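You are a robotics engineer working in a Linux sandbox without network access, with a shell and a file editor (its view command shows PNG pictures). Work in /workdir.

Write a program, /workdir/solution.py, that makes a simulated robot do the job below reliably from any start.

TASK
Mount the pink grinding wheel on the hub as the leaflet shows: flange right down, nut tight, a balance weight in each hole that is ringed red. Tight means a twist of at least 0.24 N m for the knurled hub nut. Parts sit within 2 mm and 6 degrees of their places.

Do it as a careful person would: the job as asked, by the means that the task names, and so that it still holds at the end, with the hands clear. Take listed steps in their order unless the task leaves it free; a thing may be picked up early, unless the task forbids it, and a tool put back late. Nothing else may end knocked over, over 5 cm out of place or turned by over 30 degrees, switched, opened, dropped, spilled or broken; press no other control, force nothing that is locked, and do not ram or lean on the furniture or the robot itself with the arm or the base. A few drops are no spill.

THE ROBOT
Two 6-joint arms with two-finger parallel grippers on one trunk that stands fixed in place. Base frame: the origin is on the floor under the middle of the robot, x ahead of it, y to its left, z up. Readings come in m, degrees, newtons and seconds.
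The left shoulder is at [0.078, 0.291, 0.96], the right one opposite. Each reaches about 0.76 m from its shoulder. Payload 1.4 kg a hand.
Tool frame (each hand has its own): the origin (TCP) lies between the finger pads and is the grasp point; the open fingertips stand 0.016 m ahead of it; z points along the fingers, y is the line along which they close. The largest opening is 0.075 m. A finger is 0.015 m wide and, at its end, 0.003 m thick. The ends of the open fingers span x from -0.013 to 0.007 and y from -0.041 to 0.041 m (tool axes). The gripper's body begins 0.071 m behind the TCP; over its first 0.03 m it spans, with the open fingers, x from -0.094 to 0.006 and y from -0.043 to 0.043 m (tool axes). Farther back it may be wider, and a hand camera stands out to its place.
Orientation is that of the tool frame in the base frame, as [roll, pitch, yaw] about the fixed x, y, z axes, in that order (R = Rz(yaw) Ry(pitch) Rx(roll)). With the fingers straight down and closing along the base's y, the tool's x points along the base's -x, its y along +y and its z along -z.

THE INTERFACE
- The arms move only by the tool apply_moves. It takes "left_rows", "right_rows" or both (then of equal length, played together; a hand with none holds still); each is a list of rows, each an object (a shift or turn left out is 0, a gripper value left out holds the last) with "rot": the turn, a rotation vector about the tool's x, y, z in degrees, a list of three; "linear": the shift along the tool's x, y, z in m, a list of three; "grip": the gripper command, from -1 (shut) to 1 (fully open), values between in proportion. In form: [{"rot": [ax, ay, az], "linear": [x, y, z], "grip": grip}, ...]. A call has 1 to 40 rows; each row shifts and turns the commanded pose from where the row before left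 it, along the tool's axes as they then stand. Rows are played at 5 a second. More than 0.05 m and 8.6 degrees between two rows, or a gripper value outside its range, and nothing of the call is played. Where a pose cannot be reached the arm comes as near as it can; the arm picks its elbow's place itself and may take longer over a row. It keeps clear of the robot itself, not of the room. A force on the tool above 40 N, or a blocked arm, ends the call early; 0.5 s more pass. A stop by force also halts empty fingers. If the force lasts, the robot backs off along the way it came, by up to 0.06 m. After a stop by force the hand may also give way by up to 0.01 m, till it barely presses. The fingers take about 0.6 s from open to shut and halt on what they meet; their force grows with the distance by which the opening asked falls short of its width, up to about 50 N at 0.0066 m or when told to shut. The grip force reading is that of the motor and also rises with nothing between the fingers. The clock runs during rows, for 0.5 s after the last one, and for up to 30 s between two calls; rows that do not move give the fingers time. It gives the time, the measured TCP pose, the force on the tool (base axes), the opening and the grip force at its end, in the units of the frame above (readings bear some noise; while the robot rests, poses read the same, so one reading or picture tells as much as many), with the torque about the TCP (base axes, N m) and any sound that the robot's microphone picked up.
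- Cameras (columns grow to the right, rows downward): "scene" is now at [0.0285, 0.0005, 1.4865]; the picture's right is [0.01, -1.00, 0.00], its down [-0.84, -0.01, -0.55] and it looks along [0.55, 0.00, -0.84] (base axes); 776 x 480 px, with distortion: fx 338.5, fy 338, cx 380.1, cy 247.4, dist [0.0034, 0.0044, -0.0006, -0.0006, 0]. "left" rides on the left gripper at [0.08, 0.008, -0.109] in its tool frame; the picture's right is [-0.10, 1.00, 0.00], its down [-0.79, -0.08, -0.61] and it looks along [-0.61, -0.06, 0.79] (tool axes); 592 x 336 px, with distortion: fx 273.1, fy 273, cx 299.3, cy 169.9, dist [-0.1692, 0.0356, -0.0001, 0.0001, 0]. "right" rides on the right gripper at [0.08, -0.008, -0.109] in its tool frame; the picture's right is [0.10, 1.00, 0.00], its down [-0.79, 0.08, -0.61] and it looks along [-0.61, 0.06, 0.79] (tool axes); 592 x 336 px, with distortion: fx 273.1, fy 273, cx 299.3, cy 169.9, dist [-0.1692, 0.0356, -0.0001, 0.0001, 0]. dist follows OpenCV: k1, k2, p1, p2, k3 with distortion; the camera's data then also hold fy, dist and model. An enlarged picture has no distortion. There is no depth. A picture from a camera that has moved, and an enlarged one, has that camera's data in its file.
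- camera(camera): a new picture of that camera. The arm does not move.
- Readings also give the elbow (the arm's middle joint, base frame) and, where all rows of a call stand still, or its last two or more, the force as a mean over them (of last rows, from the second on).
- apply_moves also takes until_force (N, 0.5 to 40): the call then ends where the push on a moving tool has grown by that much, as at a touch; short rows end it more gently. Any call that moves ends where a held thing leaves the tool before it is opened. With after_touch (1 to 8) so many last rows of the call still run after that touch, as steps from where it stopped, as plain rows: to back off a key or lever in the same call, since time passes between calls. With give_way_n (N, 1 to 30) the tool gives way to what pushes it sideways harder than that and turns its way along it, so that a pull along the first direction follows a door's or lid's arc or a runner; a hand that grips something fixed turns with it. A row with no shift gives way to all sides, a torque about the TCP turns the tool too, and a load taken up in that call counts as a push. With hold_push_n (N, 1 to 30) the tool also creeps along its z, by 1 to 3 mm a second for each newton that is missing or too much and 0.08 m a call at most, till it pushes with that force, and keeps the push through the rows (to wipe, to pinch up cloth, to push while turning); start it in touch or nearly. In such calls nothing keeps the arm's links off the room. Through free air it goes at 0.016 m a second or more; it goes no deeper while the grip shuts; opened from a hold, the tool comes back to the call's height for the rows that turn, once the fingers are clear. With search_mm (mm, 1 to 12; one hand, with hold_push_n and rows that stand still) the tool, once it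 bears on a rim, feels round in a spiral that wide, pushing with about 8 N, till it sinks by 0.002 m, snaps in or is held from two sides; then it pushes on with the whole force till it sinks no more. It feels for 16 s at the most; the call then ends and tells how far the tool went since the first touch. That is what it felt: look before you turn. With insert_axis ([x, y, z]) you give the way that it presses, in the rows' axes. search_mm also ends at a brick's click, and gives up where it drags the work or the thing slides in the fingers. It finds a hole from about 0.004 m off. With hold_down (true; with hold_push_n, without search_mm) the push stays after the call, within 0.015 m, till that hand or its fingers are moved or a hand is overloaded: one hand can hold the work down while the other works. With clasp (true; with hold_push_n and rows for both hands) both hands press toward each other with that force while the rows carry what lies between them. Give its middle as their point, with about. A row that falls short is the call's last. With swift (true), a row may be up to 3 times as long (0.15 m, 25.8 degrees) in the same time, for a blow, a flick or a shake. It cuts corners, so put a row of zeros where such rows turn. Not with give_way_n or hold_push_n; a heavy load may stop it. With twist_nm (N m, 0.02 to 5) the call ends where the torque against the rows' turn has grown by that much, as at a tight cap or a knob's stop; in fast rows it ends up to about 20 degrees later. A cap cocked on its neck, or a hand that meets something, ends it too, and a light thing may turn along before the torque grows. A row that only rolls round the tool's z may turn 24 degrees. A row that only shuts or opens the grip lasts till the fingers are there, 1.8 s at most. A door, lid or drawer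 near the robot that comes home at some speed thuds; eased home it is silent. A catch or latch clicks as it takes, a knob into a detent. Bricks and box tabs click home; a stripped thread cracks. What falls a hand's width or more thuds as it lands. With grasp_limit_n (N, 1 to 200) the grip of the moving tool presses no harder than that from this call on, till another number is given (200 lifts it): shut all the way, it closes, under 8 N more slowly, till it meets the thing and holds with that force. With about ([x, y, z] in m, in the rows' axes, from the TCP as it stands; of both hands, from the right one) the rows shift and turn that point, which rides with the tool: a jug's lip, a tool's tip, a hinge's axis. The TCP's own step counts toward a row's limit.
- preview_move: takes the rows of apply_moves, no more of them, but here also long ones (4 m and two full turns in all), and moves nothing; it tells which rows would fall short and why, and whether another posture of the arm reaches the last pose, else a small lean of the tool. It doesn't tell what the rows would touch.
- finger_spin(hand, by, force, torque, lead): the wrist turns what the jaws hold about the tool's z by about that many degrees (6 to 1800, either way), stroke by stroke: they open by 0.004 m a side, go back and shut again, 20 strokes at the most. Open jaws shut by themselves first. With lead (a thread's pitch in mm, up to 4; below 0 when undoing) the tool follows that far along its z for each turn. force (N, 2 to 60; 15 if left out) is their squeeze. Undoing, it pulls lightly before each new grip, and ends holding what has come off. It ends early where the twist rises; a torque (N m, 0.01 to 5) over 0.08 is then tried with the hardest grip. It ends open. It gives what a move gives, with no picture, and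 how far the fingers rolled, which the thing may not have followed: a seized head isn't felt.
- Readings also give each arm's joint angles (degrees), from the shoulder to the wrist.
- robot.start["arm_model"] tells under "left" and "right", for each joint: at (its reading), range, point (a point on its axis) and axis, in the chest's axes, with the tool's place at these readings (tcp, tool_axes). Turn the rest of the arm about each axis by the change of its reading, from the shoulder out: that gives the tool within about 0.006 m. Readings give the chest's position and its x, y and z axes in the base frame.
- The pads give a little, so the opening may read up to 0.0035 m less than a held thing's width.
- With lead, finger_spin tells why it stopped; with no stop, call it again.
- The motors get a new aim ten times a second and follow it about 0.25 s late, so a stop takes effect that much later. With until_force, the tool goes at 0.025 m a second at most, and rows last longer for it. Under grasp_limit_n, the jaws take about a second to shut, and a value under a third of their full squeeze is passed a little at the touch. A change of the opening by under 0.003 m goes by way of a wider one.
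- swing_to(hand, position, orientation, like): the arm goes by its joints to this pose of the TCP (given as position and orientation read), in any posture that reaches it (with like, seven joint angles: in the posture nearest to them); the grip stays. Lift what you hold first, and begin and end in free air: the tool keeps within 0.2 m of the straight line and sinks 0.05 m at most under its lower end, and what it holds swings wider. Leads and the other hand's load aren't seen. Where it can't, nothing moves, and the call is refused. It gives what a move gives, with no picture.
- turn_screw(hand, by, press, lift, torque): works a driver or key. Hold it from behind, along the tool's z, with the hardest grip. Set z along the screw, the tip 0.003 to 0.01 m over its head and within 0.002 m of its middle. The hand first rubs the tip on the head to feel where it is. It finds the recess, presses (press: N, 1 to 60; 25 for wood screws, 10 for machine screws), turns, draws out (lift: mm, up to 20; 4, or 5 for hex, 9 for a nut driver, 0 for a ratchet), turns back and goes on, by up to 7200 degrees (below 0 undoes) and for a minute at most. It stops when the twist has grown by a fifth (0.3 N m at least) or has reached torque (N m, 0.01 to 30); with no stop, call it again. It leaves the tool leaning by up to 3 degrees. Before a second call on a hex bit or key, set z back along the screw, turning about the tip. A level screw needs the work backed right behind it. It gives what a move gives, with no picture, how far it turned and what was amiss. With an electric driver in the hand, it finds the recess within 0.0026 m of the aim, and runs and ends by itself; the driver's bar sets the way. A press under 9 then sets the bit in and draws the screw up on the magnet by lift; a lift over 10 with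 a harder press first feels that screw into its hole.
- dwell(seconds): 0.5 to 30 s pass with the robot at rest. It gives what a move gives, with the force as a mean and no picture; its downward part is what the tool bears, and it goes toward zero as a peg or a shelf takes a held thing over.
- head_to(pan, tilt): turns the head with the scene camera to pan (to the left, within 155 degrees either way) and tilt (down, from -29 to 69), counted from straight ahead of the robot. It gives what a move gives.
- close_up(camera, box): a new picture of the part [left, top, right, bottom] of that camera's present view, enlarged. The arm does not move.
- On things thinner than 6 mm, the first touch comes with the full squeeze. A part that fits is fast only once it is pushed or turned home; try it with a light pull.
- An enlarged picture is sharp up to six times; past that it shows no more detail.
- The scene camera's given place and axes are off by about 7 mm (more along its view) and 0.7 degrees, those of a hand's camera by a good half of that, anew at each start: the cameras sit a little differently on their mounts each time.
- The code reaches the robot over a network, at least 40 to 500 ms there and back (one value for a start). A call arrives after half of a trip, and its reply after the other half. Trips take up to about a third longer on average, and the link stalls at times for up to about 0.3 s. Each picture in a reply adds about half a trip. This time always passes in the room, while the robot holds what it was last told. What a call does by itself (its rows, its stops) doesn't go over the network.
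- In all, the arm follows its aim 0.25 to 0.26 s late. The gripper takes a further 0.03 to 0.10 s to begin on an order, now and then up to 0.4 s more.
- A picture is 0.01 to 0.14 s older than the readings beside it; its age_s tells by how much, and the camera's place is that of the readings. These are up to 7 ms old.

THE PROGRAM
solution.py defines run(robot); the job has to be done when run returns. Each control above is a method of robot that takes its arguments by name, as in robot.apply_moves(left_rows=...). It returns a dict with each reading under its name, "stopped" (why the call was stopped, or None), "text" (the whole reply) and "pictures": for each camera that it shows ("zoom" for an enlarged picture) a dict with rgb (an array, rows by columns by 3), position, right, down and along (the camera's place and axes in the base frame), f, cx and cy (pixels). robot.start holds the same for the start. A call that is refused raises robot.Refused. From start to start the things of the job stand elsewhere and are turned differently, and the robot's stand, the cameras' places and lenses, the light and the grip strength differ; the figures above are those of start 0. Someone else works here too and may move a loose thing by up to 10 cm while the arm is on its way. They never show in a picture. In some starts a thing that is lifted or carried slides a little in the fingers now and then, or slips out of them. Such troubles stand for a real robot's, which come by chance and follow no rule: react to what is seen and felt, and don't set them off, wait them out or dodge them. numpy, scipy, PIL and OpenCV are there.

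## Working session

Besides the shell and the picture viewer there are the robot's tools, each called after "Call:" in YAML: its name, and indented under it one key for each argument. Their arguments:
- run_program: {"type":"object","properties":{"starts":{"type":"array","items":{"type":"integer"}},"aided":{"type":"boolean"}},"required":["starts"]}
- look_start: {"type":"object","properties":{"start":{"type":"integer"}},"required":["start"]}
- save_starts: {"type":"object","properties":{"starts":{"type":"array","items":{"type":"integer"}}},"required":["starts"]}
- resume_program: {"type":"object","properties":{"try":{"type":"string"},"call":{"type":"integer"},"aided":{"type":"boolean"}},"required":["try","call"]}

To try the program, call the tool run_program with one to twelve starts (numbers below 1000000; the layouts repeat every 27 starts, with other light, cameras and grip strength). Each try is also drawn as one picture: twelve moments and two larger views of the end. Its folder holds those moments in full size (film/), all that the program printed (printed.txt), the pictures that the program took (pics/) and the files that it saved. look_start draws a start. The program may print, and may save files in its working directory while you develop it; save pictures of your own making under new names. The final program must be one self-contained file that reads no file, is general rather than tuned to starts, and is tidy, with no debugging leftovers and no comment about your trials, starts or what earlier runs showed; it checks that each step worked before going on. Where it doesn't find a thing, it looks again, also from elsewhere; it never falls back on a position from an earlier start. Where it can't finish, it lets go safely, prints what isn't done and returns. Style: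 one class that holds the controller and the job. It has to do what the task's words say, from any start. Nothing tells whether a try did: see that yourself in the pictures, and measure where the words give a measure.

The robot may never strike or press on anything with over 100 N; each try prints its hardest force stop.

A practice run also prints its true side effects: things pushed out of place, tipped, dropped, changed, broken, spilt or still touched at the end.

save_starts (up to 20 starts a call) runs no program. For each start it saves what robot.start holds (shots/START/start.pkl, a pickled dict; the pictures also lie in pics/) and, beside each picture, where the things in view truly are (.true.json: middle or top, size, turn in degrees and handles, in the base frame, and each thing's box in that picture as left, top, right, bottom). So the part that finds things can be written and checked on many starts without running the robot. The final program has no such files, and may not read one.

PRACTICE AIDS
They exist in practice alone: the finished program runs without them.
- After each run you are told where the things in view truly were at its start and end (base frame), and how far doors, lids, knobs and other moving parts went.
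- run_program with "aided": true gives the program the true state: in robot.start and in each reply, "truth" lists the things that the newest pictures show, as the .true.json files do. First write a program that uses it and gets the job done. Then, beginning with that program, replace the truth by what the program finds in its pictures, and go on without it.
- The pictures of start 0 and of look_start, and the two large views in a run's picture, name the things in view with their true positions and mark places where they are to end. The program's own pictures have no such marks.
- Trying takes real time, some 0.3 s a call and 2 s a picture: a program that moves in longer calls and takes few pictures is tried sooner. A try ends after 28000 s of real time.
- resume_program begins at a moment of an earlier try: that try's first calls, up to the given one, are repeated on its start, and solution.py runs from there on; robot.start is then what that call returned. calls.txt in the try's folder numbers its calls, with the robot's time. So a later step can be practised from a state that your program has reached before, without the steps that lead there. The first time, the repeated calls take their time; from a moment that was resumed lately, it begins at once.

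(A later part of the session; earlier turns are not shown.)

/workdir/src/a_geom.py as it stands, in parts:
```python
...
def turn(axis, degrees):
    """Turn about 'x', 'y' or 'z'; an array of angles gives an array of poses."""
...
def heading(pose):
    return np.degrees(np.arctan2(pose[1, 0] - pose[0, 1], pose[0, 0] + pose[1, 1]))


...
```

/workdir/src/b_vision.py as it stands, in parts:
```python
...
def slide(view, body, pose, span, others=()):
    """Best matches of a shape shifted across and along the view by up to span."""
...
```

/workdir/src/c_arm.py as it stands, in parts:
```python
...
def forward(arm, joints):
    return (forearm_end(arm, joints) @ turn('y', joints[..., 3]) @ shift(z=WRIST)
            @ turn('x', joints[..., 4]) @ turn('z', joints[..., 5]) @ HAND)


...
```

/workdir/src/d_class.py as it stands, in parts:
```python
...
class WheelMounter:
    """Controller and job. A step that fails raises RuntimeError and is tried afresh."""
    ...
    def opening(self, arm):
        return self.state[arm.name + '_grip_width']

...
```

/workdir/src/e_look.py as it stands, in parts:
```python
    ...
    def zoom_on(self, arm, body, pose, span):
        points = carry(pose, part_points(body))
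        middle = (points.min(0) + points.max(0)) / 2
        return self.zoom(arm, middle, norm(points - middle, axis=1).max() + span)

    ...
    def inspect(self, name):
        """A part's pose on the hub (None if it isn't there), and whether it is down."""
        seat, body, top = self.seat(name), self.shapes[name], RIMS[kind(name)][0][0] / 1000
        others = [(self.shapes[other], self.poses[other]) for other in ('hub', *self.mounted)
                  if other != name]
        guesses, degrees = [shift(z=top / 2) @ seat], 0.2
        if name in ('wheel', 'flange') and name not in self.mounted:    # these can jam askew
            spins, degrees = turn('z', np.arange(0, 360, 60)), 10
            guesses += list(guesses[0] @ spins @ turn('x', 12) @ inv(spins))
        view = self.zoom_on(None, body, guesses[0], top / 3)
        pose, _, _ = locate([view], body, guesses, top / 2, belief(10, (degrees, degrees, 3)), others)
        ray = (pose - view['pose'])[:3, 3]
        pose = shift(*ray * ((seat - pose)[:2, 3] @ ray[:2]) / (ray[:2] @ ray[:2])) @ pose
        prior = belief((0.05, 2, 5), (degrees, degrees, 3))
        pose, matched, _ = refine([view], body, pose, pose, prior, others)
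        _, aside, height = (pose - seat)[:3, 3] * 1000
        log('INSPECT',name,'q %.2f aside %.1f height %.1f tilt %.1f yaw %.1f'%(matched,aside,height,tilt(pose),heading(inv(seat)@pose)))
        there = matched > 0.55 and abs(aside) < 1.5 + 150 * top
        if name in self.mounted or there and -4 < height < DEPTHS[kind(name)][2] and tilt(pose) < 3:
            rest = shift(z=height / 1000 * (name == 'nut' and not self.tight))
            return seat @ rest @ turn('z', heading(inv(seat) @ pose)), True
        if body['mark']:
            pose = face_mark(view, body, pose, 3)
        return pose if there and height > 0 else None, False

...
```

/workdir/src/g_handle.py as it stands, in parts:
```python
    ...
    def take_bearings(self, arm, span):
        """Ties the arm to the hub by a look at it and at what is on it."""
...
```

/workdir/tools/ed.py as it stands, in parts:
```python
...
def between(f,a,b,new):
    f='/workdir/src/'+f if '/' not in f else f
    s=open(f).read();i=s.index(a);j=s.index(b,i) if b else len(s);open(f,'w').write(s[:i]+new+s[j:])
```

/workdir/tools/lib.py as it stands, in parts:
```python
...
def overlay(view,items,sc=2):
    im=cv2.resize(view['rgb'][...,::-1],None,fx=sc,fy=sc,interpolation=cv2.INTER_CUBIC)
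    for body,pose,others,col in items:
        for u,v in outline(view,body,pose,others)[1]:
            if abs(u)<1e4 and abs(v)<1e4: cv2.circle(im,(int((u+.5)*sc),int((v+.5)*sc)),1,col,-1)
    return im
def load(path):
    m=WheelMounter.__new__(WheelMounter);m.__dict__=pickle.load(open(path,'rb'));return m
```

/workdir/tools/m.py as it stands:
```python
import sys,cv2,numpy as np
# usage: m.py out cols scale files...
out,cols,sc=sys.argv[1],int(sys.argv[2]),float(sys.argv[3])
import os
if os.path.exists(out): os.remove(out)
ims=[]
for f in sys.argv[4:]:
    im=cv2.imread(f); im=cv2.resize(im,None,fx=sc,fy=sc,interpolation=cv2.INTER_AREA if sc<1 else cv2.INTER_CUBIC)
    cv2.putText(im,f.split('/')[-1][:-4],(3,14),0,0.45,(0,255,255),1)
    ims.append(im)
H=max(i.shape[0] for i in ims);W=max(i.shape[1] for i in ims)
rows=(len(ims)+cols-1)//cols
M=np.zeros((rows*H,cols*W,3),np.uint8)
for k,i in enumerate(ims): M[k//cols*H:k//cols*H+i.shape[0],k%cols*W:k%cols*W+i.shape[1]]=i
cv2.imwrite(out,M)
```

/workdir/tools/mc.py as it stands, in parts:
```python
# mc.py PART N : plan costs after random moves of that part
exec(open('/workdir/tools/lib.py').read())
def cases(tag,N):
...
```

```bash
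cd /workdir && python3 tools/sm.py 062 87 | cut -c1-400; awk -F'[][ ]' '$2>=487 && $2<=640' runs/062_start87/log.txt | grep -Ev ' fit | tap ' | sed 's/  */ /g; s/\[ /[/g; s/ \]/]/g' | cut -c1-170 | head -80
```

```text
== 062_start87 <wh .17 -2.7 -22.5> 
  #35 wh l90 c2.9: s1 | s11 d s19 d W R <wh .83 0.1 0.3> 
  #109 fl r35 c1.9: s5 s9 | s14 d s5 d W W W W W R <fl .56 0.1 18.9> s1 s7 W <fl .75 -0.0 0.1> 
  #215 nu l20 c2.9: s1 s5 | s14 d R <fl .66 -0.1 0.1> <nu .79 0.2 10.0> 
  #265 screw: s11 25x ..0.23 0.26 0.38 0.48 0.57 <fl .70 0.4 0.3> <nu .82 0.1 0.7> 
  #430 fi l25 c2.2: s1 s7 | s17 d W R <fl .71 0.4 0.3> <fi .74 0.4 0.6> 
  #487 se r45 c9.1: s1 s9 | s14 d W s26 d W s47 d W s47 d W s17 d W | s14 d W s20 d W s5 d W s29 d W s26 d W 
  #828 !! the second weight does not go on |DOWN W W R <fl .74 0.4 0.3> <se .13 1.2 -1.5> 
  #845 se r45 c9.0: s1 s5 | s11 d W s11 d W s17 d W s11 d W s47 d W | s20 d W s26 d W s14 d W s14 d W s8 d W 
  #1116 !! the second weight does not go on |DOWN W W R <fl .76 0.4 0.3> <se .26 2.9 -2.0> 
  #1133 se r50 c20.0: s1 s3 | s11 d W R <fl .70 0.4 0.3> <se .80 0.2 0.2>
[487 t761.7] PLAN second weight 9.1 right lean 45 [6. 40. 114. -16. -21. -21.] [28. 46. 80. 15. -26. -28.] [523.24 26.77 821.78]
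[487 t761.7] PICK ['right', 'second weight', 'weight', 0.015]
[488 t764.5] grip (0.075,) 0.0748 0.0
[489 t769.2] follow r 1 [5. 30. 120. -10. -22. -22.] err [0.13 0.44 0.35 0.04 -0.29 0.13] bias [-0.1 -0.3 0.2 -0.1 0.1 -0.1] lag [0.5 1.5 1. 1.3 1.2 1.]
[491 t770.7] grip (0.034,) 0.034 0.0
[492 t772.9] follow r 1 [7. 32. 124. -17. -20. -21.] err [-0.29 0.07 0.28 0.03 -0.1 -0.02] bias [-0. -0.3 0.1 -0.2 0.1 -0.1] lag [0.5 1.5 1. 1.3 1.2 1.]
[493 t772.9] settle 1 calls, left [2.2 0.4 0.7 -0. -0.4 0.2]
[494 t775.5] follow r 1 [8. 39. 118. -20. -19. -20.] err [-0.11 0.04 0.4 -0.15 0.39 -0.04] bias [-0. -0.3 0. -0.1 0. -0.1] lag [0.5 1.5 1.1 1.3 1.2 1.]
[496 t777.6] follow r 1 [8. 39. 118. -21. -21. -20.] err [-0.08 -0.02 -0.07 -0.34 0.08 -0.04] bias [-0. -0.3 0. -0.1 0. -0.1] lag [0.5 1.5 1.1 1.2 1.2 1.]
[503 t782.8] settle 9 calls, left [-0.1 0.1 -0.4 -1.2 0.6 -0.9]
[504 t784.5] grip (0,) 0.0104 55.6
[505 t787.2] follow r 2 [8. 30. 118. -11. -21. -20.] err [-0.14 -0.28 0.59 -0.52 0.06 -0.05] bias [-0. -0.2 -0.1 0.1 0. -0.1] lag [0.5 1.5 1.1 1.3 1.2 1.]
[505 t787.2] PLACE ['right']
[506 t791.3] follow r 2 [28. 42. 73. 27. -26. -29.] err [0.27 0.38 0.39 0.12 -0.16 -0.51] bias [-0.1 -0.4 -0.3 0. 0.1 0.1] lag [0.5 1.4 1.2 1.3 1.2 0.9]
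[507 t793.6] follow r 1 [28. 43. 77. 21. -26. -28.] err [-0.1 -0.31 0.03 0.11 0.25 0.15] bias [-0.1 -0.3 -0.3 -0. 0. 0.1] lag [0.5 1.4 1.2 1.3 1.1 0.9]
[511 t793.6] SIGHT from seat [3.1 -15. 34.7] axis [-3.2 3.9] yaw -150.7
[512 t797.1] follow r 1 [28. 46. 77. 17. -30. -26.] err [0.16 -0.25 0.01 -0.13 0.03 -0.09] bias [-0.1 -0.2 -0.3 0. -0. 0.1] lag [0.5 1.5 1.2 1.3 1.1 0.9]
[514 t797.1] SIGHT from seat [2.9 0.4 13.] axis [-1.3 -0.1] yaw -149.1
[517 t800.2] SIGHT from seat [0.1 0.1 9.6] axis [-1.1 -1.2] yaw -148.4
[520 t802.5] SIGHT from seat [0.1 -0.3 9.8] axis [-1.2 -1.2] yaw -148.7
[523 t804.9] SIGHT from seat [0.9 0.4 10.] axis [-0.7 -0.2] yaw -149.2
[523 t804.9] settle 14 calls, left [-0.1 -0. 0.5 -0.2 0.7 -0.8]
[524 t808.6] dip 0.012 got [0.08 0.48 -0.01 -0.06 0.19 0.08] lead [-0.02 2.54 0.23 0.01 0.03 0.05]
[526 t808.6] SIGHT from seat [0.2 0.2 6.8] axis [-0.3 0.] yaw -149.4
[527 t816.2] work_in (2.5,) got [-0.33 0.26 -0.45 0.06 -0.6 0.22] lead [0.33 0.73 1.08 1.61 1.43 -0.28]
[529 t816.2] SIGHT from seat [1.2 1. 6.9] axis [-0.1 -0.4] yaw -149.5
[530 t819.4] follow r 1 [28. 47. 75. 20. -31. -26.] err [0.2 0.17 0.13 -0.16 0.09 0.04] bias [-0.1 -0.3 -0.3 0.1 -0. 0.1] lag [0.5 1.5 1.2 1.3 1.1 0.9]
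[532 t819.4] SIGHT from seat [1.6 1.3 15.8] axis [0.1 -0.3] yaw -149.1
[535 t822.3] SIGHT from seat [1.3 0.9 13.1] axis [0.3 -0.1] yaw -149.1
[538 t825.2] SIGHT from seat [1.4 0.2 12.7] axis [0.3 0.1] yaw -149.5
[541 t828.1] SIGHT from seat [2.3 0.5 10.8] axis [0.3 -0.] yaw -149.3
[544 t830.4] SIGHT from seat [-0.5 -0.5 9.2] axis [1. 0.2] yaw -149.3
[547 t832.8] SIGHT from seat [1.4 0.8 10.7] axis [0.5 -0.] yaw -148.6
[550 t835.2] SIGHT from seat [-0.1 0.1 10.1] axis [0.8 -0.1] yaw -149.2
[553 t837.6] SIGHT from seat [1.5 1. 10.7] axis [0.5 0.] yaw -147.8
[554 t840.2] follow r 1 [28. 47. 75. 20. -30. -24.] err [-0.07 0.03 -0.11 0.1 -0.07 0.13] bias [-0.1 -0.3 -0.3 0.1 0. 0.1] lag [0.5 1.5 1.2 1.3 1.1 0.9]
[556 t840.2] SIGHT from seat [0.8 0.7 10.6] axis [1.4 -0.4] yaw -149.2
[556 t840.2] settle 26 calls, left [0.1 -0.2 -0.1 -0.4 -1.4 -0.8]
[557 t844.0] dip 0.012 got [0.14 0.53 -0.06 -0.03 0.09 0.04] lead [-0.07 2.54 0.16 -0.08 -0.04 -0.14]
[559 t844.0] SIGHT from seat [-0.4 -0.3 7.] axis [1.9 -0.3] yaw -150.5
[560 t851.6] work_in (2.5,) got [-0.34 0.31 -0.3 -0.52 -0.58 0.16] lead [0.34 0.67 0.93 2.12 1.44 -0.26]
[562 t851.6] SIGHT from seat [2.6 1.2 6.9] axis [1.5 -0.8] yaw -150.2
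[563 t854.8] follow r 1 [28. 48. 73. 22. -31. -24.] err [0.24 0.37 -0.09 0.16 0.21 0.04] bias [-0.1 -0.4 -0.3 0. 0. 0.1] lag [0.5 1.5 1.2 1.3 1.1 0.9]
[565 t854.8] SIGHT from seat [2.7 1.6 14.7] axis [2. -0.7] yaw -148.9
[566 t857.6] follow r 1 [28. 47. 75. 20. -31. -24.] err [-0.08 0.31 -0.15 -0.08 -0.15 0.02] bias [-0.1 -0.4 -0.2 0. 0. 0.1] lag [0.5 1.5 1.2 1.3 1.1 0.9]
[568 t857.6] SIGHT from seat [0.3 0.2 8.9] axis [1.7 -0.8] yaw -150.8
[571 t860.6] SIGHT from seat [1.9 0.7 9.9] axis [1.4 -0.8] yaw -149.9
[574 t863.5] SIGHT from seat [0.4 0.3 9.7] axis [1.8 -0.8] yaw -149.1
[577 t866.4] SIGHT from seat [1.5 0.8 10.6] axis [1.6 -0.8] yaw -148.7
[580 t869.3] SIGHT from seat [0.5 0.4 10.1] axis [1.9 -0.8] yaw -148.4
[583 t872.3] SIGHT from seat [0.8 0.1 10.8] axis [1.8 -0.7] yaw -148.6
[586 t874.7] SIGHT from seat [1.5 0.3 11.2] axis [1.7 -0.9] yaw -148.8
[589 t877.1] SIGHT from seat [1.3 1. 11.7] axis [1.8 -1.] yaw -148.3
[592 t879.4] SIGHT from seat [0.8 -0.5 12.] axis [1.7 -1.] yaw -148.8
[595 t881.8] SIGHT from seat [2.3 1.2 12.4] axis [1.5 -1.1] yaw -148.5
[598 t884.1] SIGHT from seat [0.5 -1.1 12.2] axis [1.7 -1.] yaw -149.3
[601 t887.0] SIGHT from seat [1.6 0.3 8.1] axis [1.8 -1.] yaw -150.1
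[604 t890.0] SIGHT from seat [2.8 1.4 12.6] axis [1.4 -1.2] yaw -148.8
[607 t892.4] SIGHT from seat [-0.3 -0.1 11.] axis [2.2 -1.] yaw -149.4
[610 t894.7] SIGHT from seat [1.8 0.9 12.] axis [1.7 -1.1] yaw -148.5
[610 t894.7] settle 47 calls, left [-0.9 -0.4 -1.5 -1.2 -1.7 -1.5]
[611 t898.5] dip 0.012 got [0.11 0.74 -0.21 0.18 -0. -0.02] lead [-0.02 2.39 0.21 0.28 0.02 -0.03]
[613 t898.5] SIGHT from seat [0.7 0.1 7.] axis [2.4 -0.9] yaw -148.9
[614 t906.1] work_in (2.5,) got [-0.23 0.39 -0.38 -0.6 -0.6 0.1] lead [0.23 0.59 1.01 2.18 1.5 -0.2]
[616 t906.1] SIGHT from seat [3.4 1. 7.] axis [2. -1.7] yaw -149.7
[617 t909.2] follow r 1 [27. 48. 72. 22. -32. -24.] err [0.08 -0.07 0.22 -0.26 0.06 0.18] bias [-0.1 -0.3 -0.3 0.1 0. 0.1] lag [0.5 1.5 1.2 1.3 1.1 0.9]
[619 t909.2] SIGHT from seat [4.4 1.6 17.8] axis [2.1 -1.6] yaw -148.8
[620 t911.9] follow r 1 [27. 48. 75. 20. -32. -25.] err [-0.04 -0.01 0.14 -0.28 -0.11 -0.1] bias [-0.1 -0.3 -0.3 0.2 0. 0.1] lag [0.5 1.5 1.2 1.3 1.1 0.9]
[622 t911.9] SIGHT from seat [0.4 -1. 7.5] axis [1.9 -1.2] yaw -149.5
[625 t914.8] SIGHT from seat [2.1 -0.3 14.1] axis [1.1 -1.6] yaw -149.6
[628 t917.7] SIGHT from seat [1.4 -0.1 8.] axis [1.6 -1.3] yaw -149.1
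[631 t920.6] SIGHT from seat [1.6 0.2 11.3] axis [1.4 -1.6] yaw -149.5
[634 t923.5] SIGHT from seat [0.9 -0.8 11.7] axis [1.3 -1.5] yaw -149.3
[637 t926.4] SIGHT from seat [3.3 2.3 11.] axis [1.1 -1.7] yaw -147.9
[640 t929.3] SIGHT from seat [1.1 1.2 11.5] axis [1.6 -1.6] yaw -147.9
```

```bash
cd /workdir && ls runs/062_start87 | grep -E 'fit05(2|5)|fit11[5-9]' | tr '\n' ' '; awk -F'[][ ]' '$2>=508 && $2<=530' runs/062_start87/log.txt | grep -E ' fit ' | sed 's/  */ /g; s/\[ /[/g; s/ \]/]/g' | cut -c1-170; awk -F'[][ ]' '$2>=1133' runs/062_start87/log.txt | grep -E 'PLAN|SIGHT| fit x' | sed 's/  */ /g; s/\[ /[/g; s/ \]/]/g' | cut -c1-170
```

```text
fit0520_weight.jpg fit0522_x.jpg fit0523_weight.jpg fit0525_x.jpg fit0526_weight.jpg fit0528_x.jpg fit0529_weight.jpg fit0550_weight.jpg fit0552_x.jpg fit0553_weight.jpg fit0555_x.jpg fit0556_weight.jpg fit0558_x.jpg fit0559_weight.jpg fit1150_x.jpg fit1151_weight.jpg fit1153_x.jpg fit1154_weight.jpg fit1156_x.jpg fit1157_weight.jpg fit1159_x.jpg fit1160_weight.jpg fit1162_x.jpg fit1163_weight.jpg fit1165_x.jpg fit1166_weight.jpg fit1178_flange.jpg fit1179_weight.jpg [508 t793.6] fit x q 0.64 d [-11.5 15.3 1.8 0.9 4.4 0.6] at [490.1 63. 742.4] tilt 4.3
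[509 t793.6] fit weight q 0.78 d [-0.5 -0.9 -0.5 -2.6 1.2 -0.2] at [526.1 11.1 856.6] tilt 5.2
[510 t793.6] fit x q 0.61 d [-0.2 0.3 -0.1 0. 0.1 -0.1] at [501.5 47.9 740.5] tilt 0.3
[511 t793.6] fit weight q 0.78 d [0.1 0.3 -0. -0.1 0.2 -0.] at [526.3 11.8 856.5] tilt 5.4
[513 t797.1] fit x q 0.68 d [-1.7 0.4 -0.3 -0.6 0.4 -0.] at [500. 48.1 740.3] tilt 1.0
[514 t797.1] fit weight q 0.78 d [0.1 0.2 -0. 0.1 -0.1 0.] at [526.1 27.2 834.8] tilt 1.4
[516 t800.2] fit x q 0.68 d [0.4 -0.7 0.3 -0.2 0.1 -0.2] at [502.1 47. 740.9] tilt 0.6
[517 t800.2] fit weight q 0.69 d [-0.2 -0.4 0.2 1.1 -0.6 0.] at [523.4 26.8 831.4] tilt 1.5
[519 t802.5] fit x q 0.68 d [-0.1 -0.3 -0.7 -0.5 0. 0.1] at [501.6 47.4 739.9] tilt 0.8
[520 t802.5] fit weight q 0.65 d [-0.1 -0.2 0. -0. -0. -0.] at [523.4 26.5 831.6] tilt 1.5
[522 t804.9] fit x q 0.66 d [-0.4 -0. 0. -0.2 0.2 0.5] at [501.2 47.6 740.6] tilt 0.6
[523 t804.9] fit weight q 0.73 d [0.3 0.6 -0.3 -1. 0.6 -0.] at [524.1 27.2 831.8] tilt 0.9
[525 t808.6] fit x q 0.68 d [-0.1 -0.5 -1.8 -0.5 0.2 0.] at [501.6 47.2 738.8] tilt 0.8
[526 t808.6] fit weight q 0.72 d [-0. -0. -0. -0.2 0.1 -0.] at [523.4 27. 828.6] tilt 0.6
[528 t816.2] fit x q 0.69 d [0.1 -1.5 0.8 -0.2 0.3 -0.1] at [501.8 46.1 741.4] tilt 0.6
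[529 t816.2] fit weight q 0.76 d [-0.1 -0.2 0.1 -0. 0.1 0.] at [524.5 27.8 828.7] tilt 0.3
[1133 t1523.5] PLAN second weight 20.0 right lean 50 [17. 43. 108. -6. 15. 21.] [16. 71. 45. 57. -53. 97.] [523.46 27. 821.78]
[1148 t1553.3] fit x q 0.67 d [-12.9 4.2 -7.4 -3. 6.7 0.3] at [488.7 51.9 733.3] tilt 7.3
[1150 t1553.3] fit x q 0.73 d [-0.1 -1.7 1.5 -0.2 -0. -5.] at [501.6 46. 742.1] tilt 0.6
[1151 t1553.3] SIGHT from seat [2.2 -5.6 39.2] axis [-6. -3.6] yaw -75.9
[1153 t1556.8] fit x q 0.73 d [2.5 0.6 1.5 -0.3 -0.1 -0.6] at [504.2 48.2 742.1] tilt 0.7
[1154 t1556.8] SIGHT from seat [4.6 -2.7 17.2] axis [-1.9 -0.2] yaw -81.2
[1156 t1559.4] fit x q 0.73 d [-0.5 -1. 0.2 -0.8 0.1 -0.2] at [501.1 46.6 740.8] tilt 1.2
[1157 t1559.4] SIGHT from seat [1.2 -0.3 11.8] axis [1.8 -1.] yaw -82.2
[1159 t1562.0] fit x q 0.74 d [0.2 -2.1 1.4 -0.7 0. -0.2] at [501.9 45.6 742.] tilt 1.1
[1160 t1562.0] SIGHT from seat [1.2 0. 12.8] axis [1.1 -1.5] yaw -81.7
[1162 t1565.6] fit x q 0.74 d [1. -2.5 -0.6 -0.8 0. -0.4] at [502.7 45.2 740.] tilt 1.2
[1163 t1565.6] SIGHT from seat [0.1 -1.4 6.9] axis [1.9 -1.8] yaw -82.0
[1165 t1572.8] fit x q 0.71 d [1.3 -1.4 2. -0.2 -0.3 -0.5] at [503. 46.3 742.6] tilt 0.8
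[1166 t1572.8] SIGHT from seat [0.3 -1.6 2.] axis [2.2 -2.3] yaw -81.7
```

```bash
cd /workdir && R=runs/062_start87; python3 tools/m.py /tmp/a.png 2 1.3 $R/fit0522_x.jpg $R/fit0523_weight.jpg $R/fit0528_x.jpg $R/fit0529_weight.jpg $R/fit1159_x.jpg $R/fit1160_weight.jpg; ls $R/pics | sed -n '1p;$p'; ls $R/pics | wc -l
```

```text
000_left.json
999_zoom.png
1326
```

View /tmp/a.png

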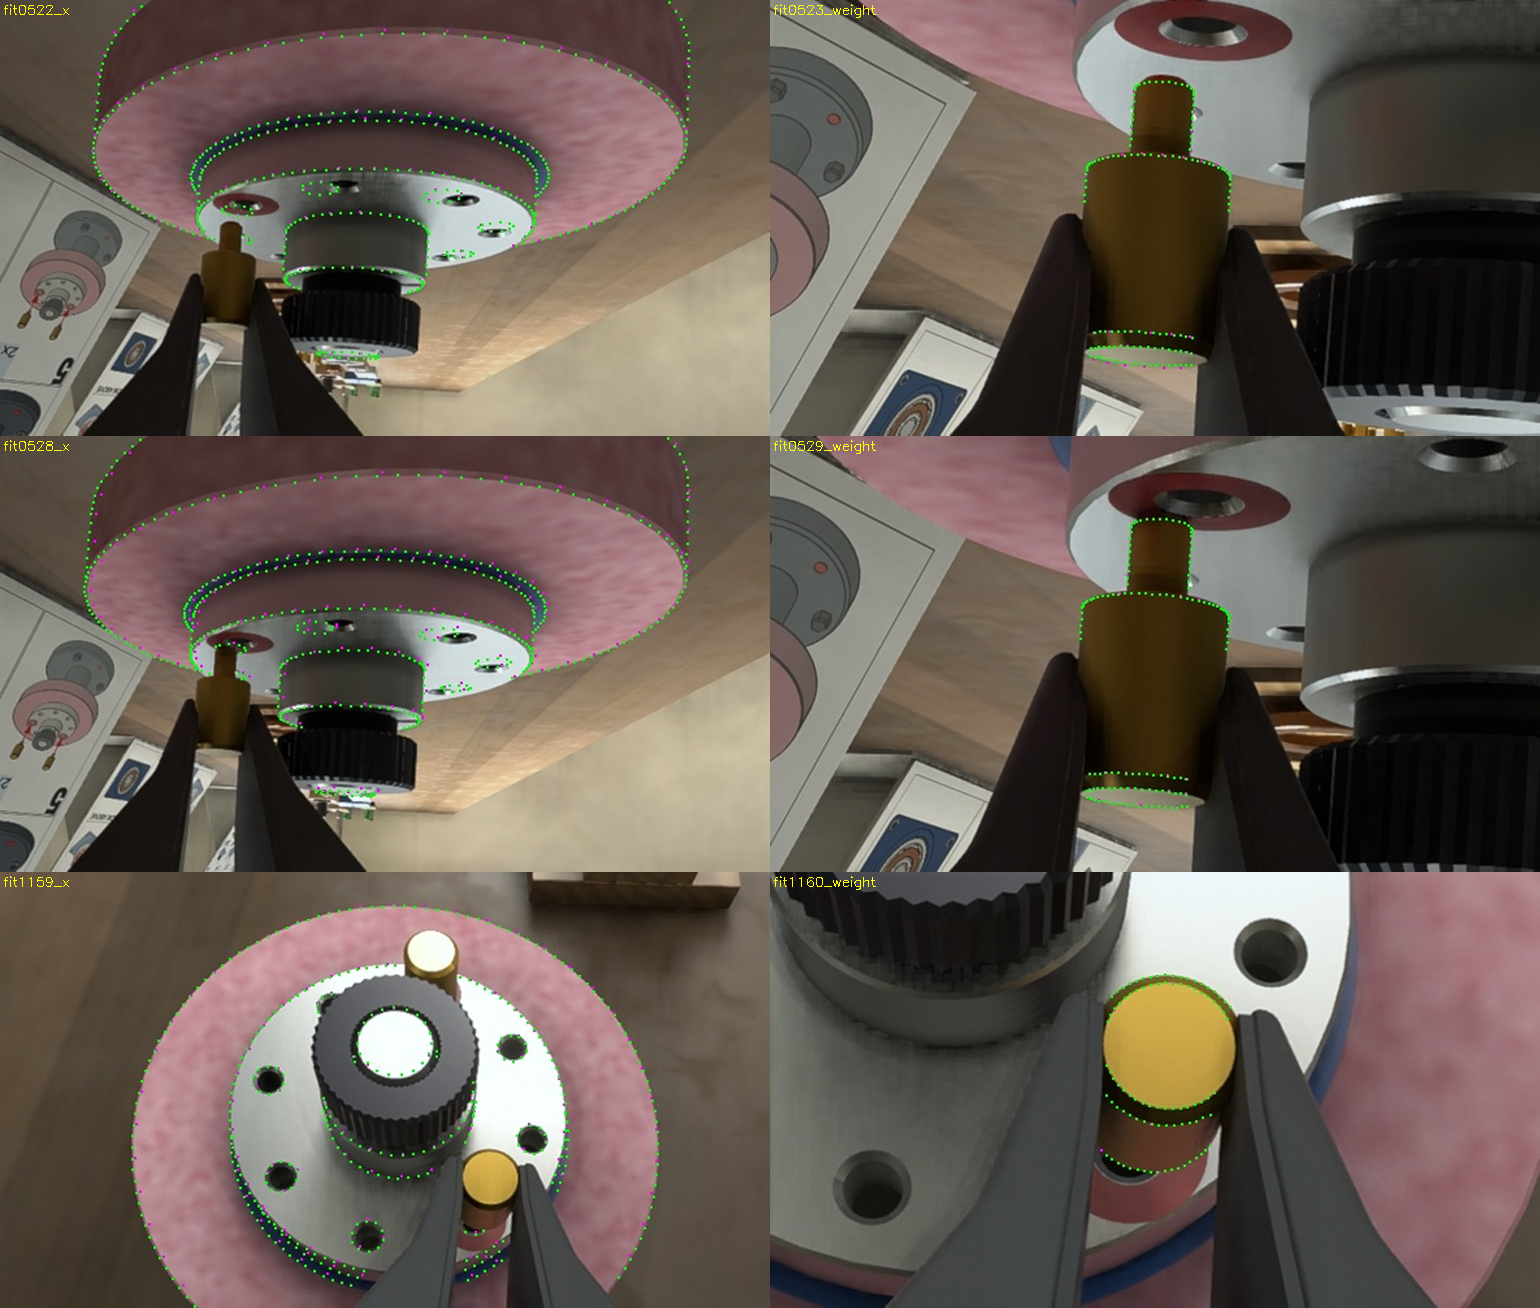

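```bash
cd /workdir && grep -h INSPECT runs/062_start87/log.txt | grep flange | cut -c1-100 | tail -4; echo; for d in runs/0{50,54,62}_start*; do grep STOPPED $d/log.txt 2>/dev/null | head -3 | sed "s|^|$(basename $d) |; s/  */ /g" | cut -c1-190; done; echo; for d in runs/0{50,54,62}_start*; do grep 'PLAN.*weight' $d/log.txt 2>/dev/null | sed "s|^|$(basename $d) |; s/  */ /g; s/\[ /[/g; s/\[[0-9]* t[0-9.]*\] PLAN//" | cut -c1-105 | awk '$4>4'; done
```

```text
[485 t761.7] INSPECT flange q 0.71 aside 0.4 height 0.3 tilt 0.4 yaw 0.3
[843 t1177.7] INSPECT flange q 0.74 aside 0.4 height 0.3 tilt 0.4 yaw 0.5
[1131 t1523.5] INSPECT flange q 0.76 aside 0.4 height 0.3 tilt 0.4 yaw 0.9
[1178 t1588.9] INSPECT flange q 0.70 aside 0.4 height 0.3 tilt 0.4 yaw 0.8

050_start55 [43 t76.8] STOPPED at [51.2 71.3 44.2 -4.9 -8. -4. ] F [0.6, 0.8, -2.0] rows 15 [[66.0, 40.9, -12.0], [66.0, 40.9, -12.0], [67.6, 41.8, -13.5]]
050_start55 [45 t82.2] STOPPED at [51.1 71.3 43.5 -4.6 -8.4 -4. ] F [1.8, 0.2, -1.5] rows 17 [[66.0, 40.9, -15.1], [66.0, 40.9, -15.1], [67.6, 41.8, -13.5]]
050_start55 [47 t86.2] STOPPED at [51.1 69.5 37.8 7.2 -8.4 -3.9] F [0.8, -0.2, -1.3] rows 10 [[64.1, 35.4, 0.4], [64.1, 35.4, 0.4], [65.7, 36.4, -1.2]]
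050_start57 [96 t102.1] STOPPED at [-54.9 54.1 132.9 -73.1 -79. 64.8] F [6.1, -3.4, -4.0] rows 30 [[49.3, 134.5, -69.2], [48.9, 135.0, -68.6], [48.4, 135.3, -68.1]]
050_start58 [82 t111.4] STOPPED at [ 67.1 62.9 100.2 -76.5 72.8 -81.3] F [-0.6, -2.5, -1.3] rows 10 [[64.4, 99.3, -80.3], [64.8, 99.3, -80.3], [64.8, 99.3, -80.3]]
050_start58 [87 t115.3] STOPPED at [ 67.1 62.9 100.3 -76.4 72.7 -81.3] F [-0.3, -1.0, -2.1] rows 13 [[65.6, 99.4, -79.5], [66.0, 99.4, -79.5], [66.0, 99.4, -79.5]]
050_start58 [92 t118.9] STOPPED at [ 67.2 62.9 100.2 -76.8 72.8 -81.6] F [-0.9, -2.2, -2.5] rows 16 [[66.8, 99.4, -79.5], [67.2, 99.4, -79.5], [67.2, 99.4, -79.5]]
050_start63 [133 t246.4] STOPPED at [ 59.7 65. 93.3 -45.7 62. -74.9] F [0.8, 0.4, -1.7] rows 10 [[54.1, 90.2, -51.2], [54.1, 90.2, -51.2], [54.1, 90.2, -51.2]]
050_start63 [135 t252.4] STOPPED at [ 59.7 64.7 93.3 -45.5 62. -74.4] F [1.5, 1.0, -0.8] rows 20 [[54.1, 90.2, -51.2], [54.1, 90.2, -51.2], [57.1, 91.1, -50.1]]
054_start66 [180 t317.7] STOPPED at [-50.8 35.2 97.1 29.1 -0.7 -4.3] F [0.1, -0.9, 0.8] rows 10 [[33.2, 96.0, 30.4], [33.2, 96.0, 30.4], [34.7, 97.0, 29.2]]
054_start69 [43 t72.1] STOPPED at [-26.9 19.3 119.6 -6.2 -45.8 67.7] F [-1.3, 1.4, -2.9] rows 30 [[19.9, 118.8, -6.9], [20.8, 120.6, -12.9], [21.7, 122.3, -18.8]]
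062_start77 [45 t78.6] STOPPED at [-2.2 23.3 87.8 69.7 -7.3 73.3] F [0.5, 0.1, 1.1] rows 10 [[22.0, 86.7, 71.2], [22.0, 86.7, 71.2], [23.3, 87.9, 69.6]]
062_start85 [158 t201.6] STOPPED at [42.8 53.5 46. 47.3 10.3 20.1] F [0.3, 0.0, -1.7] rows 7 [[51.5, 43.2, 46.8], [51.5, 43.2, 46.8], [51.5, 43.2, 46.8]]
062_start85 [595 t896.5] STOPPED at [ 22.7 70. 39.1 57.2 -35.6 102.8] F [12.0, 2.7, 1.2] rows 30 [[72.5, 36.2, 59.8], [72.5, 36.7, 61.3], [72.5, 36.6, 62.8]]
062_start85 [603 t904.2] STOPPED at [ 20.1 67. 39.8 58.7 -37. 100.3] F [3.0, 0.6, -0.5] rows 9 [[67.0, 33.9, 63.3], [66.9, 32.3, 65.5], [66.9, 32.3, 65.5]]
062_start89 [248 t304.2] STOPPED at [ -8.3 67.5 55.7 40. 41.1 -109.4] F [10.6, -2.3, 2.4] rows 26 [[68.8, 55.0, 38.6], [72.0, 53.6, 36.8], [72.0, 53.6, 36.8]]
062_start89 [328 t402.2] STOPPED at [ -7.2 66.9 56.3 40.8 39.5 -105.7] F [9.7, -1.4, 0.7] rows 26 [[70.5, 54.5, 38.7], [73.7, 53.1, 37.0], [73.7, 53.1, 37.0]]
062_start89 [384 t478.8] STOPPED at [ -11.7 69.3 53.5 33. 42.9 -116.6] F [-3.2, 2.1, 2.0] rows 10 [[80.8, 56.8, 24.4], [80.8, 56.8, 24.4], [76.9, 56.8, 26.9]]

050_start54  second weight 8.3 right lean 45 [10. 37. 119. -18. -24. -27.] [31. 45. 81. 12. -23. -25.] [5
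050_start56  second weight 10.4 right lean 50 [12. 45. 110. -24. -1. -3.] [32. 61. 54. 20. -20. -19.] [58
050_start57  second weight 4.1 left lean 0 [-37. 49. 85. 43. -1. -104.] [-28. 49. 64. 64. -1. 48.] [468.0
050_start58  first weight 8.4 right lean 45 [42. 33. 135. -43. -1. -0.] [29. 56. 55. 39. -39. -59.] [529.
050_start59  first weight 9.2 right lean 45 [28. 24. 149. -37. -0. -0.] [31. 45. 80. 14. -20. -21.] [507.
050_start60  second weight 8.9 right lean 45 [8. 38. 119. -19. -16. -12.] [30. 44. 82. 14. -22. -19.] [52
050_start61  first weight 10.7 right lean 35 [1. 41. 102. 31. -36. -79.] [32. 51. 65. 32. -15. -20.] [507
050_start62  second weight 9.1 right lean 40 [4. 39. 112. -6. -16. -16.] [26. 44. 80. 23. -20. -23.] [540
050_start63  second weight 9.1 right lean 45 [18. 25. 150. -35. 2. 1.] [30. 48. 75. 20. -21. -23.] [515.9
050_start64  second weight 9.1 right lean 45 [-2. 35. 125. -24. -11. -16.] [20. 38. 93. 12. -26. -35.] [5
054_start66  second weight 9.2 right lean 45 [-1. 27. 136. -14. -36. -40.] [30. 45. 82. 13. -23. -20.] [5
054_start68  second weight 9.1 right lean 45 [22. 20. 155. -36. 23. 29.] [21. 58. 53. 54. -45. -71.] [533
054_start70  second weight 9.3 right lean 45 [1. 27. 136. -14. -34. -40.] [30. 46. 79. 15. -21. -21.] [51
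054_start71  first weight 8.8 left lean 15 [-48. 48. 87. 30. -1. -4.] [-20. 51. 60. 53. -0. -5.] [526.92 
054_start72  second weight 8.6 right lean 40 [15. 24. 144. -26. -1. -4.] [31. 50. 70. 27. -19. -27.] [533
054_start74  first weight 9.6 right lean 45 [16. 20. 155. -34. -28. -27.] [30. 44. 82. 12. -24. -22.] [52
054_start75  first weight 9.0 right lean 45 [14. 37. 120. -27. -2. -1.] [36. 48. 75. 10. -17. -17.] [517.
054_start76  second weight 7.6 left lean 15 [-52. 54. 74. 36. 2. -4.] [-19. 51. 62. 53. 1. -8.] [522.46 1
054_start82  first weight 13.5 right lean 50 [37. 36. 129. -35. 10. 7.] [38. 66. 46. 19. -12. -11.] [564.
054_start82  second weight 31.7 right lean 75 [31. 65. 61. 67. -9. 29.] [54. 50. 89. 40. 14. -92.] [385.0
054_start82  second weight 15.6 right lean 50 [61. 59. 84. 42. 39. -83.] [37. 64. 49. 17. -12. -12.] [564
062_start78  second weight 10.2 right lean 50 [15. 28. 147. -45. 0. 1.] [32. 60. 57. 17. -21. -18.] [567.
062_start79  second weight 9.1 right lean 45 [7. 38. 119. -15. -24. -22.] [29. 46. 79. 16. -24. -23.] [53
062_start80  second weight 10.4 right lean 50 [29. 30. 144. -43. 0. -3.] [32. 60. 56. 18. -21. -22.] [572
062_start81  second weight 8.1 right lean 45 [9. 36. 120. -18. -25. -27.] [31. 44. 81. 12. -23. -24.] [53
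062_start83  second weight 9.7 right lean 50 [11. 44. 112. -25. -2. -3.] [32. 61. 54. 20. -21. -22.] [570
062_start84  first weight 4.3 left lean 0 [-37. 49. 84. 44. -0. -103.] [-28. 49. 64. 64. -0. 49.] [469.23
062_start85  second weight 13.5 right lean 40 [21. 27. 140. -35. -36. -37.] [22. 62. 52. 49. -38. 101.] [
062_start86  second weight 8.8 right lean 45 [28. 25. 148. -37. -2. -2.] [30. 46. 79. 15. -21. -23.] [534
062_start87  second weight 9.1 right lean 45 [6. 40. 114. -16. -21. -21.] [28. 46. 80. 15. -26. -28.] [52
062_start87  second weight 9.0 right lean 45 [7. 42. 112. -15. -21. -21.] [28. 46. 80. 16. -26. -29.] [52
062_start87  second weight 20.0 right lean 50 [17. 43. 108. -6. 15. 21.] [16. 71. 45. 57. -53. 97.] [523.
062_start88  second weight 10.3 right lean 45 [-3. 43. 102. 31. -45. -82.] [30. 46. 80. 15. -22. -20.] [5
```

```bash
cd /workdir && cat tools/lib.py; cat tools/ed.py; ls runs/062_start87/pics | grep -E '^(50[89]|510)'; cat runs/062_start87/pics/509_zoom.json | head -c 600; echo; ls runs/050_start54 | head -5; ls runs/054_start66 | grep cp; ls runs/050_start54/pics | wc -l; df -h /workdir | tail -1
```

```text
import glob,pickle,sys
exec(''.join(open(f).read() for f in sorted(glob.glob('/workdir/src/*.py'))))
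np.set_printoptions(precision=2,suppress=True,linewidth=170)
def mkview(p,frame=np.eye(4)):
    v=dict(p);T=np.eye(4);T[:3]=np.c_[p['right'],p['down'],p['along'],p['position']];v['pose']=frame@T;return v
def overlay(view,items,sc=2):
    im=cv2.resize(view['rgb'][...,::-1],None,fx=sc,fy=sc,interpolation=cv2.INTER_CUBIC)
    for body,pose,others,col in items:
        for u,v in outline(view,body,pose,others)[1]:
            if abs(u)<1e4 and abs(v)<1e4: cv2.circle(im,(int((u+.5)*sc),int((v+.5)*sc)),1,col,-1)
    return im
def load(path):
    m=WheelMounter.__new__(WheelMounter);m.__dict__=pickle.load(open(path,'rb'));return m
def sub(f,a,b,n=1):
    f='/workdir/src/'+f if '/' not in f else f
    s=open(f).read();assert s.count(a)>=1,(f,a);open(f,'w').write(s.replace(a,b) if n==0 else s.replace(a,b,n))
def between(f,a,b,new):
    f='/workdir/src/'+f if '/' not in f else f
    s=open(f).read();i=s.index(a);j=s.index(b,i) if b else len(s);open(f,'w').write(s[:i]+new+s[j:])
508_zoom.json
508_zoom.png
509_zoom.json
509_zoom.png
{"position": [0.5093, 0.2033, 0.9268], "right": [0.9997, 0.0052, -0.0226], "down": [0.0222, -0.4995, 0.866], "along": [-0.0069, -0.8663, -0.4995], "f": 1378.9, "cx": 263.6, "cy": 339.2, "age_s": 0.123}
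calls.txt
cp0013_wheel.pkl
cp0090_flange.pkl
cp0125_flange.pkl
cp0222_nut.pkl
cp0013_wheel.pkl
cp0099_flange.pkl
cp0164_nut.pkl
cp0192_nut.pkl
cp0243_nut.pkl
cp0411_first.pkl
cp0458_second.pkl
590
/dev/vda        252G   13G   69G  16% /
```

```bash
cd /workdir && cat > tools/bear.py <<'EOF'
# bear.py : collects the first bearings picture of every weight placing into data/bear.pkl
exec(open('/workdir/tools/lib.py').read())
import re,json,os
log=lambda *a:None
cases=[]
for d in sorted(glob.glob('/workdir/runs/05[04]_start*')+glob.glob('/workdir/runs/062_start*')):
    if not os.path.exists(d+'/plays.jsonl'): continue
    plays=[json.loads(l) for l in open(d+'/plays.jsonl')]
    L=open(d+'/log.txt').read().split('\n');cp=None;armed=False
    for l in L:
        m_=re.match(r'\[(\d+) t[\d.]+\] +(.*)',l)
        if not m_: continue
        n,x=int(m_[1]),m_[2]
        if x.startswith('PLAN'): cp=glob.glob(f'{d}/cp{n:04d}_*.pkl') if 'weight' in x else None;plan=x
        if x.startswith('PLACE') and cp: armed=x.split("'")[1]
        if armed and x.startswith('fit x'):
            p=[q for q in plays if q['n']<=n and q['arm']==armed][-1]
            f=f'{d}/pics/{n+1:03d}_zoom'
            if os.path.exists(f+'.png'):
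                pic=json.load(open(f+'.json'));pic['rgb']=cv2.imread(f+'.png')[...,::-1].copy()
                if pic['f']>1000:
                    f=f'{d}/pics/{n:03d}_zoom';pic=json.load(open(f+'.json'));pic['rgb']=cv2.imread(f+'.png')[...,::-1].copy()
                m=load(cp[0]);m.scene=None
                cases.append(dict(tag=d.split('/')[-1][1:]+f' {n}',m=m.__dict__,arm=armed,joints=p['after'],pic=pic,plan=plan))
            armed=False
pickle.dump(cases,open('/workdir/data/bear.pkl','wb'));print(len(cases))
EOF
python3 tools/bear.py
cat > /tmp/b2.py <<'EOF'
exec(open('/workdir/tools/lib.py').read())
import time
log=lambda *a:None
cases=pickle.load(open('/workdir/data/bear.pkl','rb'));ims=[]
for c in cases:
    m=WheelMounter.__new__(WheelMounter);m.__dict__=c['m'];arm=[a for a in m.arms if a.name==c['arm']][0]
    m.robot=SimpleNamespace(close_up=lambda **k:dict(pictures=dict(zoom=c['pic'])))
    arm.command=np.array(c['joints']);arm.reading=forward(arm,arm.command);arm.offset=arm.stand;m.state[arm.name+'_grip_width']=0.0105
    t=time.time()
    try: m.take_bearings(arm,0.015)
    except RuntimeError as e: print(c['tag'],e);continue
    t=time.time()-t
    v=m.zoom_on(arm,m.shapes['flange'],m.poses['flange'],0.015);P=m.poses['flange']
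    others=[(m.shapes[n],p) for n,p in m.poses.items() if n!='flange']
    A=np.arange(-20,21,2.)
    S=np.array([max([s for s,_ in slide(v,m.shapes['flange'],P@turn('z',a),0,others)]) for a in A])
    k=S.argmax();far=np.abs(A-A[k])>4.5
    print(c['tag'],c['plan'].split('[')[0][19:],'yaw %.1f'%heading(arm.offset),'| best %+d'%A[k],'%.3f second %.3f'%(S[k],S[far].max()),'t %.1f'%t,'<<<<' if abs(A[k])>2 else '')
    im=overlay(v,[(m.shapes['flange'],P@turn('z',A[k]),others,(0,255,0))],1);cv2.putText(im,c['tag'],(5,20),0,.6,(0,255,255));ims.append((S[k]-S[far].max(),im))
ims.sort(key=lambda x:x[0])
cv2.imwrite('/tmp/a.png',np.vstack([np.hstack([i[1] for i in ims[j:j+3]]) for j in range(0,9,3)]))
EOF
python3 /tmp/b2.py
```

```text
Traceback (most recent call last):
  File "/workdir/tools/bear.py", line 22, in <module>
    f=f'{d}/pics/{n:03d}_zoom';pic=json.load(open(f+'.json'));pic['rgb']=cv2.imread(f+'.png')[...,::-1].copy()
                                             ~~~~^^^^^^^^^^^
FileNotFoundError: [Errno 2] No such file or directory: '/workdir/runs/054_start71/pics/615_zoom.json'
Traceback (most recent call last):
  File "/tmp/b2.py", line 4, in <module>
    cases=pickle.load(open('/workdir/data/bear.pkl','rb'));ims=[]
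                      ~~~~^^^^^^^^^^^^^^^^^^^^^^^^^^^^^^^
FileNotFoundError: [Errno 2] No such file or directory: '/workdir/data/bear.pkl'
```

```bash
cd /workdir && grep -E '^ *(50[4-9]|51[0-4])\b' runs/062_start87/calls.txt | cut -c1-100; ls runs/062_start87/pics | grep -E '^(50|51)[0-9]_.*json' | while read f; do echo $f $(python3 -c "import json;print(json.load(open('runs/062_start87/pics/$f'))['f'])"); done
```

```text
504 784.5 s apply_moves
505 787.2 s apply_moves
506 791.3 s apply_moves
507 793.6 s apply_moves
508 793.7 s close_up
509 794.4 s close_up
510 794.6 s close_up
511 794.9 s close_up
512 797.1 s apply_moves
513 797.3 s close_up
514 797.8 s close_up
500_zoom.json 1378.9
502_zoom.json 638.2
503_zoom.json 1378.9
505_zoom.json 640.0
506_zoom.json 1378.9
508_zoom.json 638.5
509_zoom.json 1378.9
511_zoom.json 638.7
512_zoom.json 1378.9
514_zoom.json 633.8
515_zoom.json 1378.9
517_zoom.json 630.0
518_zoom.json 1378.9
```

```bash
cd /workdir && python3 - <<'EOF'
exec(open('tools/ed.py').read())
between('tools/bear.py',"            f=f'{d}/pics/{n+1","                m=load",'''            ref=cv2.imread(f'{d}/fit{n:04d}_x.jpg')
            fs=[(np.abs(np.int16(i)-ref).mean(),f) for f in [f'{d}/pics/{k:03d}_zoom' for k in range(n-25,n+3)] if os.path.exists(f+'.png') for i in [cv2.imread(f+'.png')] if ref is not None and i.shape==ref.shape]
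            if fs:
                f=min(fs)[1];pic=json.load(open(f+'.json'));pic['rgb']=cv2.imread(f+'.png')[...,::-1].copy()
''')
EOF
python3 tools/bear.py && python3 /tmp/b2.py > /tmp/o.txt; wc -l /tmp/o.txt; awk '{print}' /tmp/o.txt | cut -c1-110 | sed 's/weight//; s/second/2nd/' | awk 'NR%3==0 || /<<<</ || /camera/'
```

```text
70
70 /tmp/o.txt
50_start54 470 .7 left lean 25  yaw 3.9 | best +8 0.704 2nd 0.603 t 1.0 <<<<
50_start54 542 the right camera does not find the hub
50_start56 646 the left camera does not find the hub
50_start56 711 the right camera does not find the hub
50_start57 347 the left camera does not find the hub
50_start57 394 the left camera does not find the hub
50_start58 628 the right camera does not find the hub
50_start58 722 the left camera does not find the hub
50_start59 565 the right camera does not find the hub
50_start59 639 the left camera does not find the hub
50_start60 501 the left camera does not find the hub
50_start60 557 the right camera does not find the hub
50_start61 601 the right camera does not find the hub
50_start61 648 the left camera does not find the hub
50_start62 475 .1 left lean 25  yaw -1.9 | best +20 0.697 2nd 0.626 t 1.0 <<<<
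50_start62 518 the right camera does not find the hub
50_start63 533 the left camera does not find the hub
50_start63 580 the right camera does not find the hub
50_start64 634 the left camera does not find the hub
50_start64 690 the right camera does not find the hub
50_start65 456 the left camera does not find the hub
50_start65 503 the left camera does not find the hub
54_start66 428 .9 left lean 25  yaw 0.9 | best +8 0.696 2nd 0.628 t 1.0 <<<<
54_start66 475 the right camera does not find the hub
54_start67 384 the left camera does not find the hub
54_start67 443 the left camera does not find the hub
54_start68 559 .1 left lean 25  yaw -0.3 | best -20 0.655 2nd 0.646 t 1.0 <<<<
54_start68 637 the right camera does not find the hub
54_start70 402 the left camera does not find the hub
54_start70 473 the right camera does not find the hub
54_start71 573 the left camera does not find the hub
54_start71 615 the left camera does not find the hub
54_start72 507 the left camera does not find the hub
54_start72 589 the right camera does not find the hub
54_start73 448 the left camera does not find the hub
54_start73 500 the left camera does not find the hub
54_start74 483 the right camera does not find the hub
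54_start74 537 the left camera does not find the hub
54_start75 439 the right camera does not find the hub
54_start75 488 the left camera does not find the hub
54_start76 404 the left camera does not find the hub
54_start76 457 the left camera does not find the hub
54_start82 515 the left camera does not find the hub
54_start82 635 the right camera does not find the hub
62_start77 434 the left camera does not find the hub
62_start77 480 the left camera does not find the hub
62_start78 567 the left camera does not find the hub
62_start78 653 the right camera does not find the hub
62_start79 399 the left camera does not find the hub
62_start79 449 the right camera does not find the hub
62_start80 455 .5 left lean 30  yaw -0.3 | best +8 0.659 2nd 0.571 t 0.9 <<<<
62_start80 496 the right camera does not find the hub
62_start81 558 the left camera does not find the hub
62_start81 617 the right camera does not find the hub
62_start83 637 the left camera does not find the hub
62_start83 689 the right camera does not find the hub
62_start84 464 .3 left lean 0  yaw 0.8 | best +10 0.688 2nd 0.571 t 1.0 <<<<
62_start84 554 the left camera does not find the hub
62_start85 469 the left camera does not find the hub
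62_start85 539 the right camera does not find the hub
62_start86 459 .1 left lean 25  yaw 0.6 | best +8 0.710 2nd 0.618 t 1.0 <<<<
62_start86 505 the right camera does not find the hub
62_start87 449 the left camera does not find the hub
62_start87 508 the right camera does not find the hub
62_start87 698 9.1 right lean 45  yaw 0.6 | best -8 0.544 2nd 0.525 t 1.1 <<<<
62_start87 862 9.0 right lean 45  yaw 0.7 | best -6 0.579 2nd 0.550 t 0.5 <<<<
62_start87 998 9.0 right lean 45  yaw 0.1 | best -6 0.569 2nd 0.545 t 1.0 <<<<
62_start87 1148 the right camera does not find the hub
62_start88 743 the left camera does not find the hub
62_start88 799 the right camera does not find the hub
```

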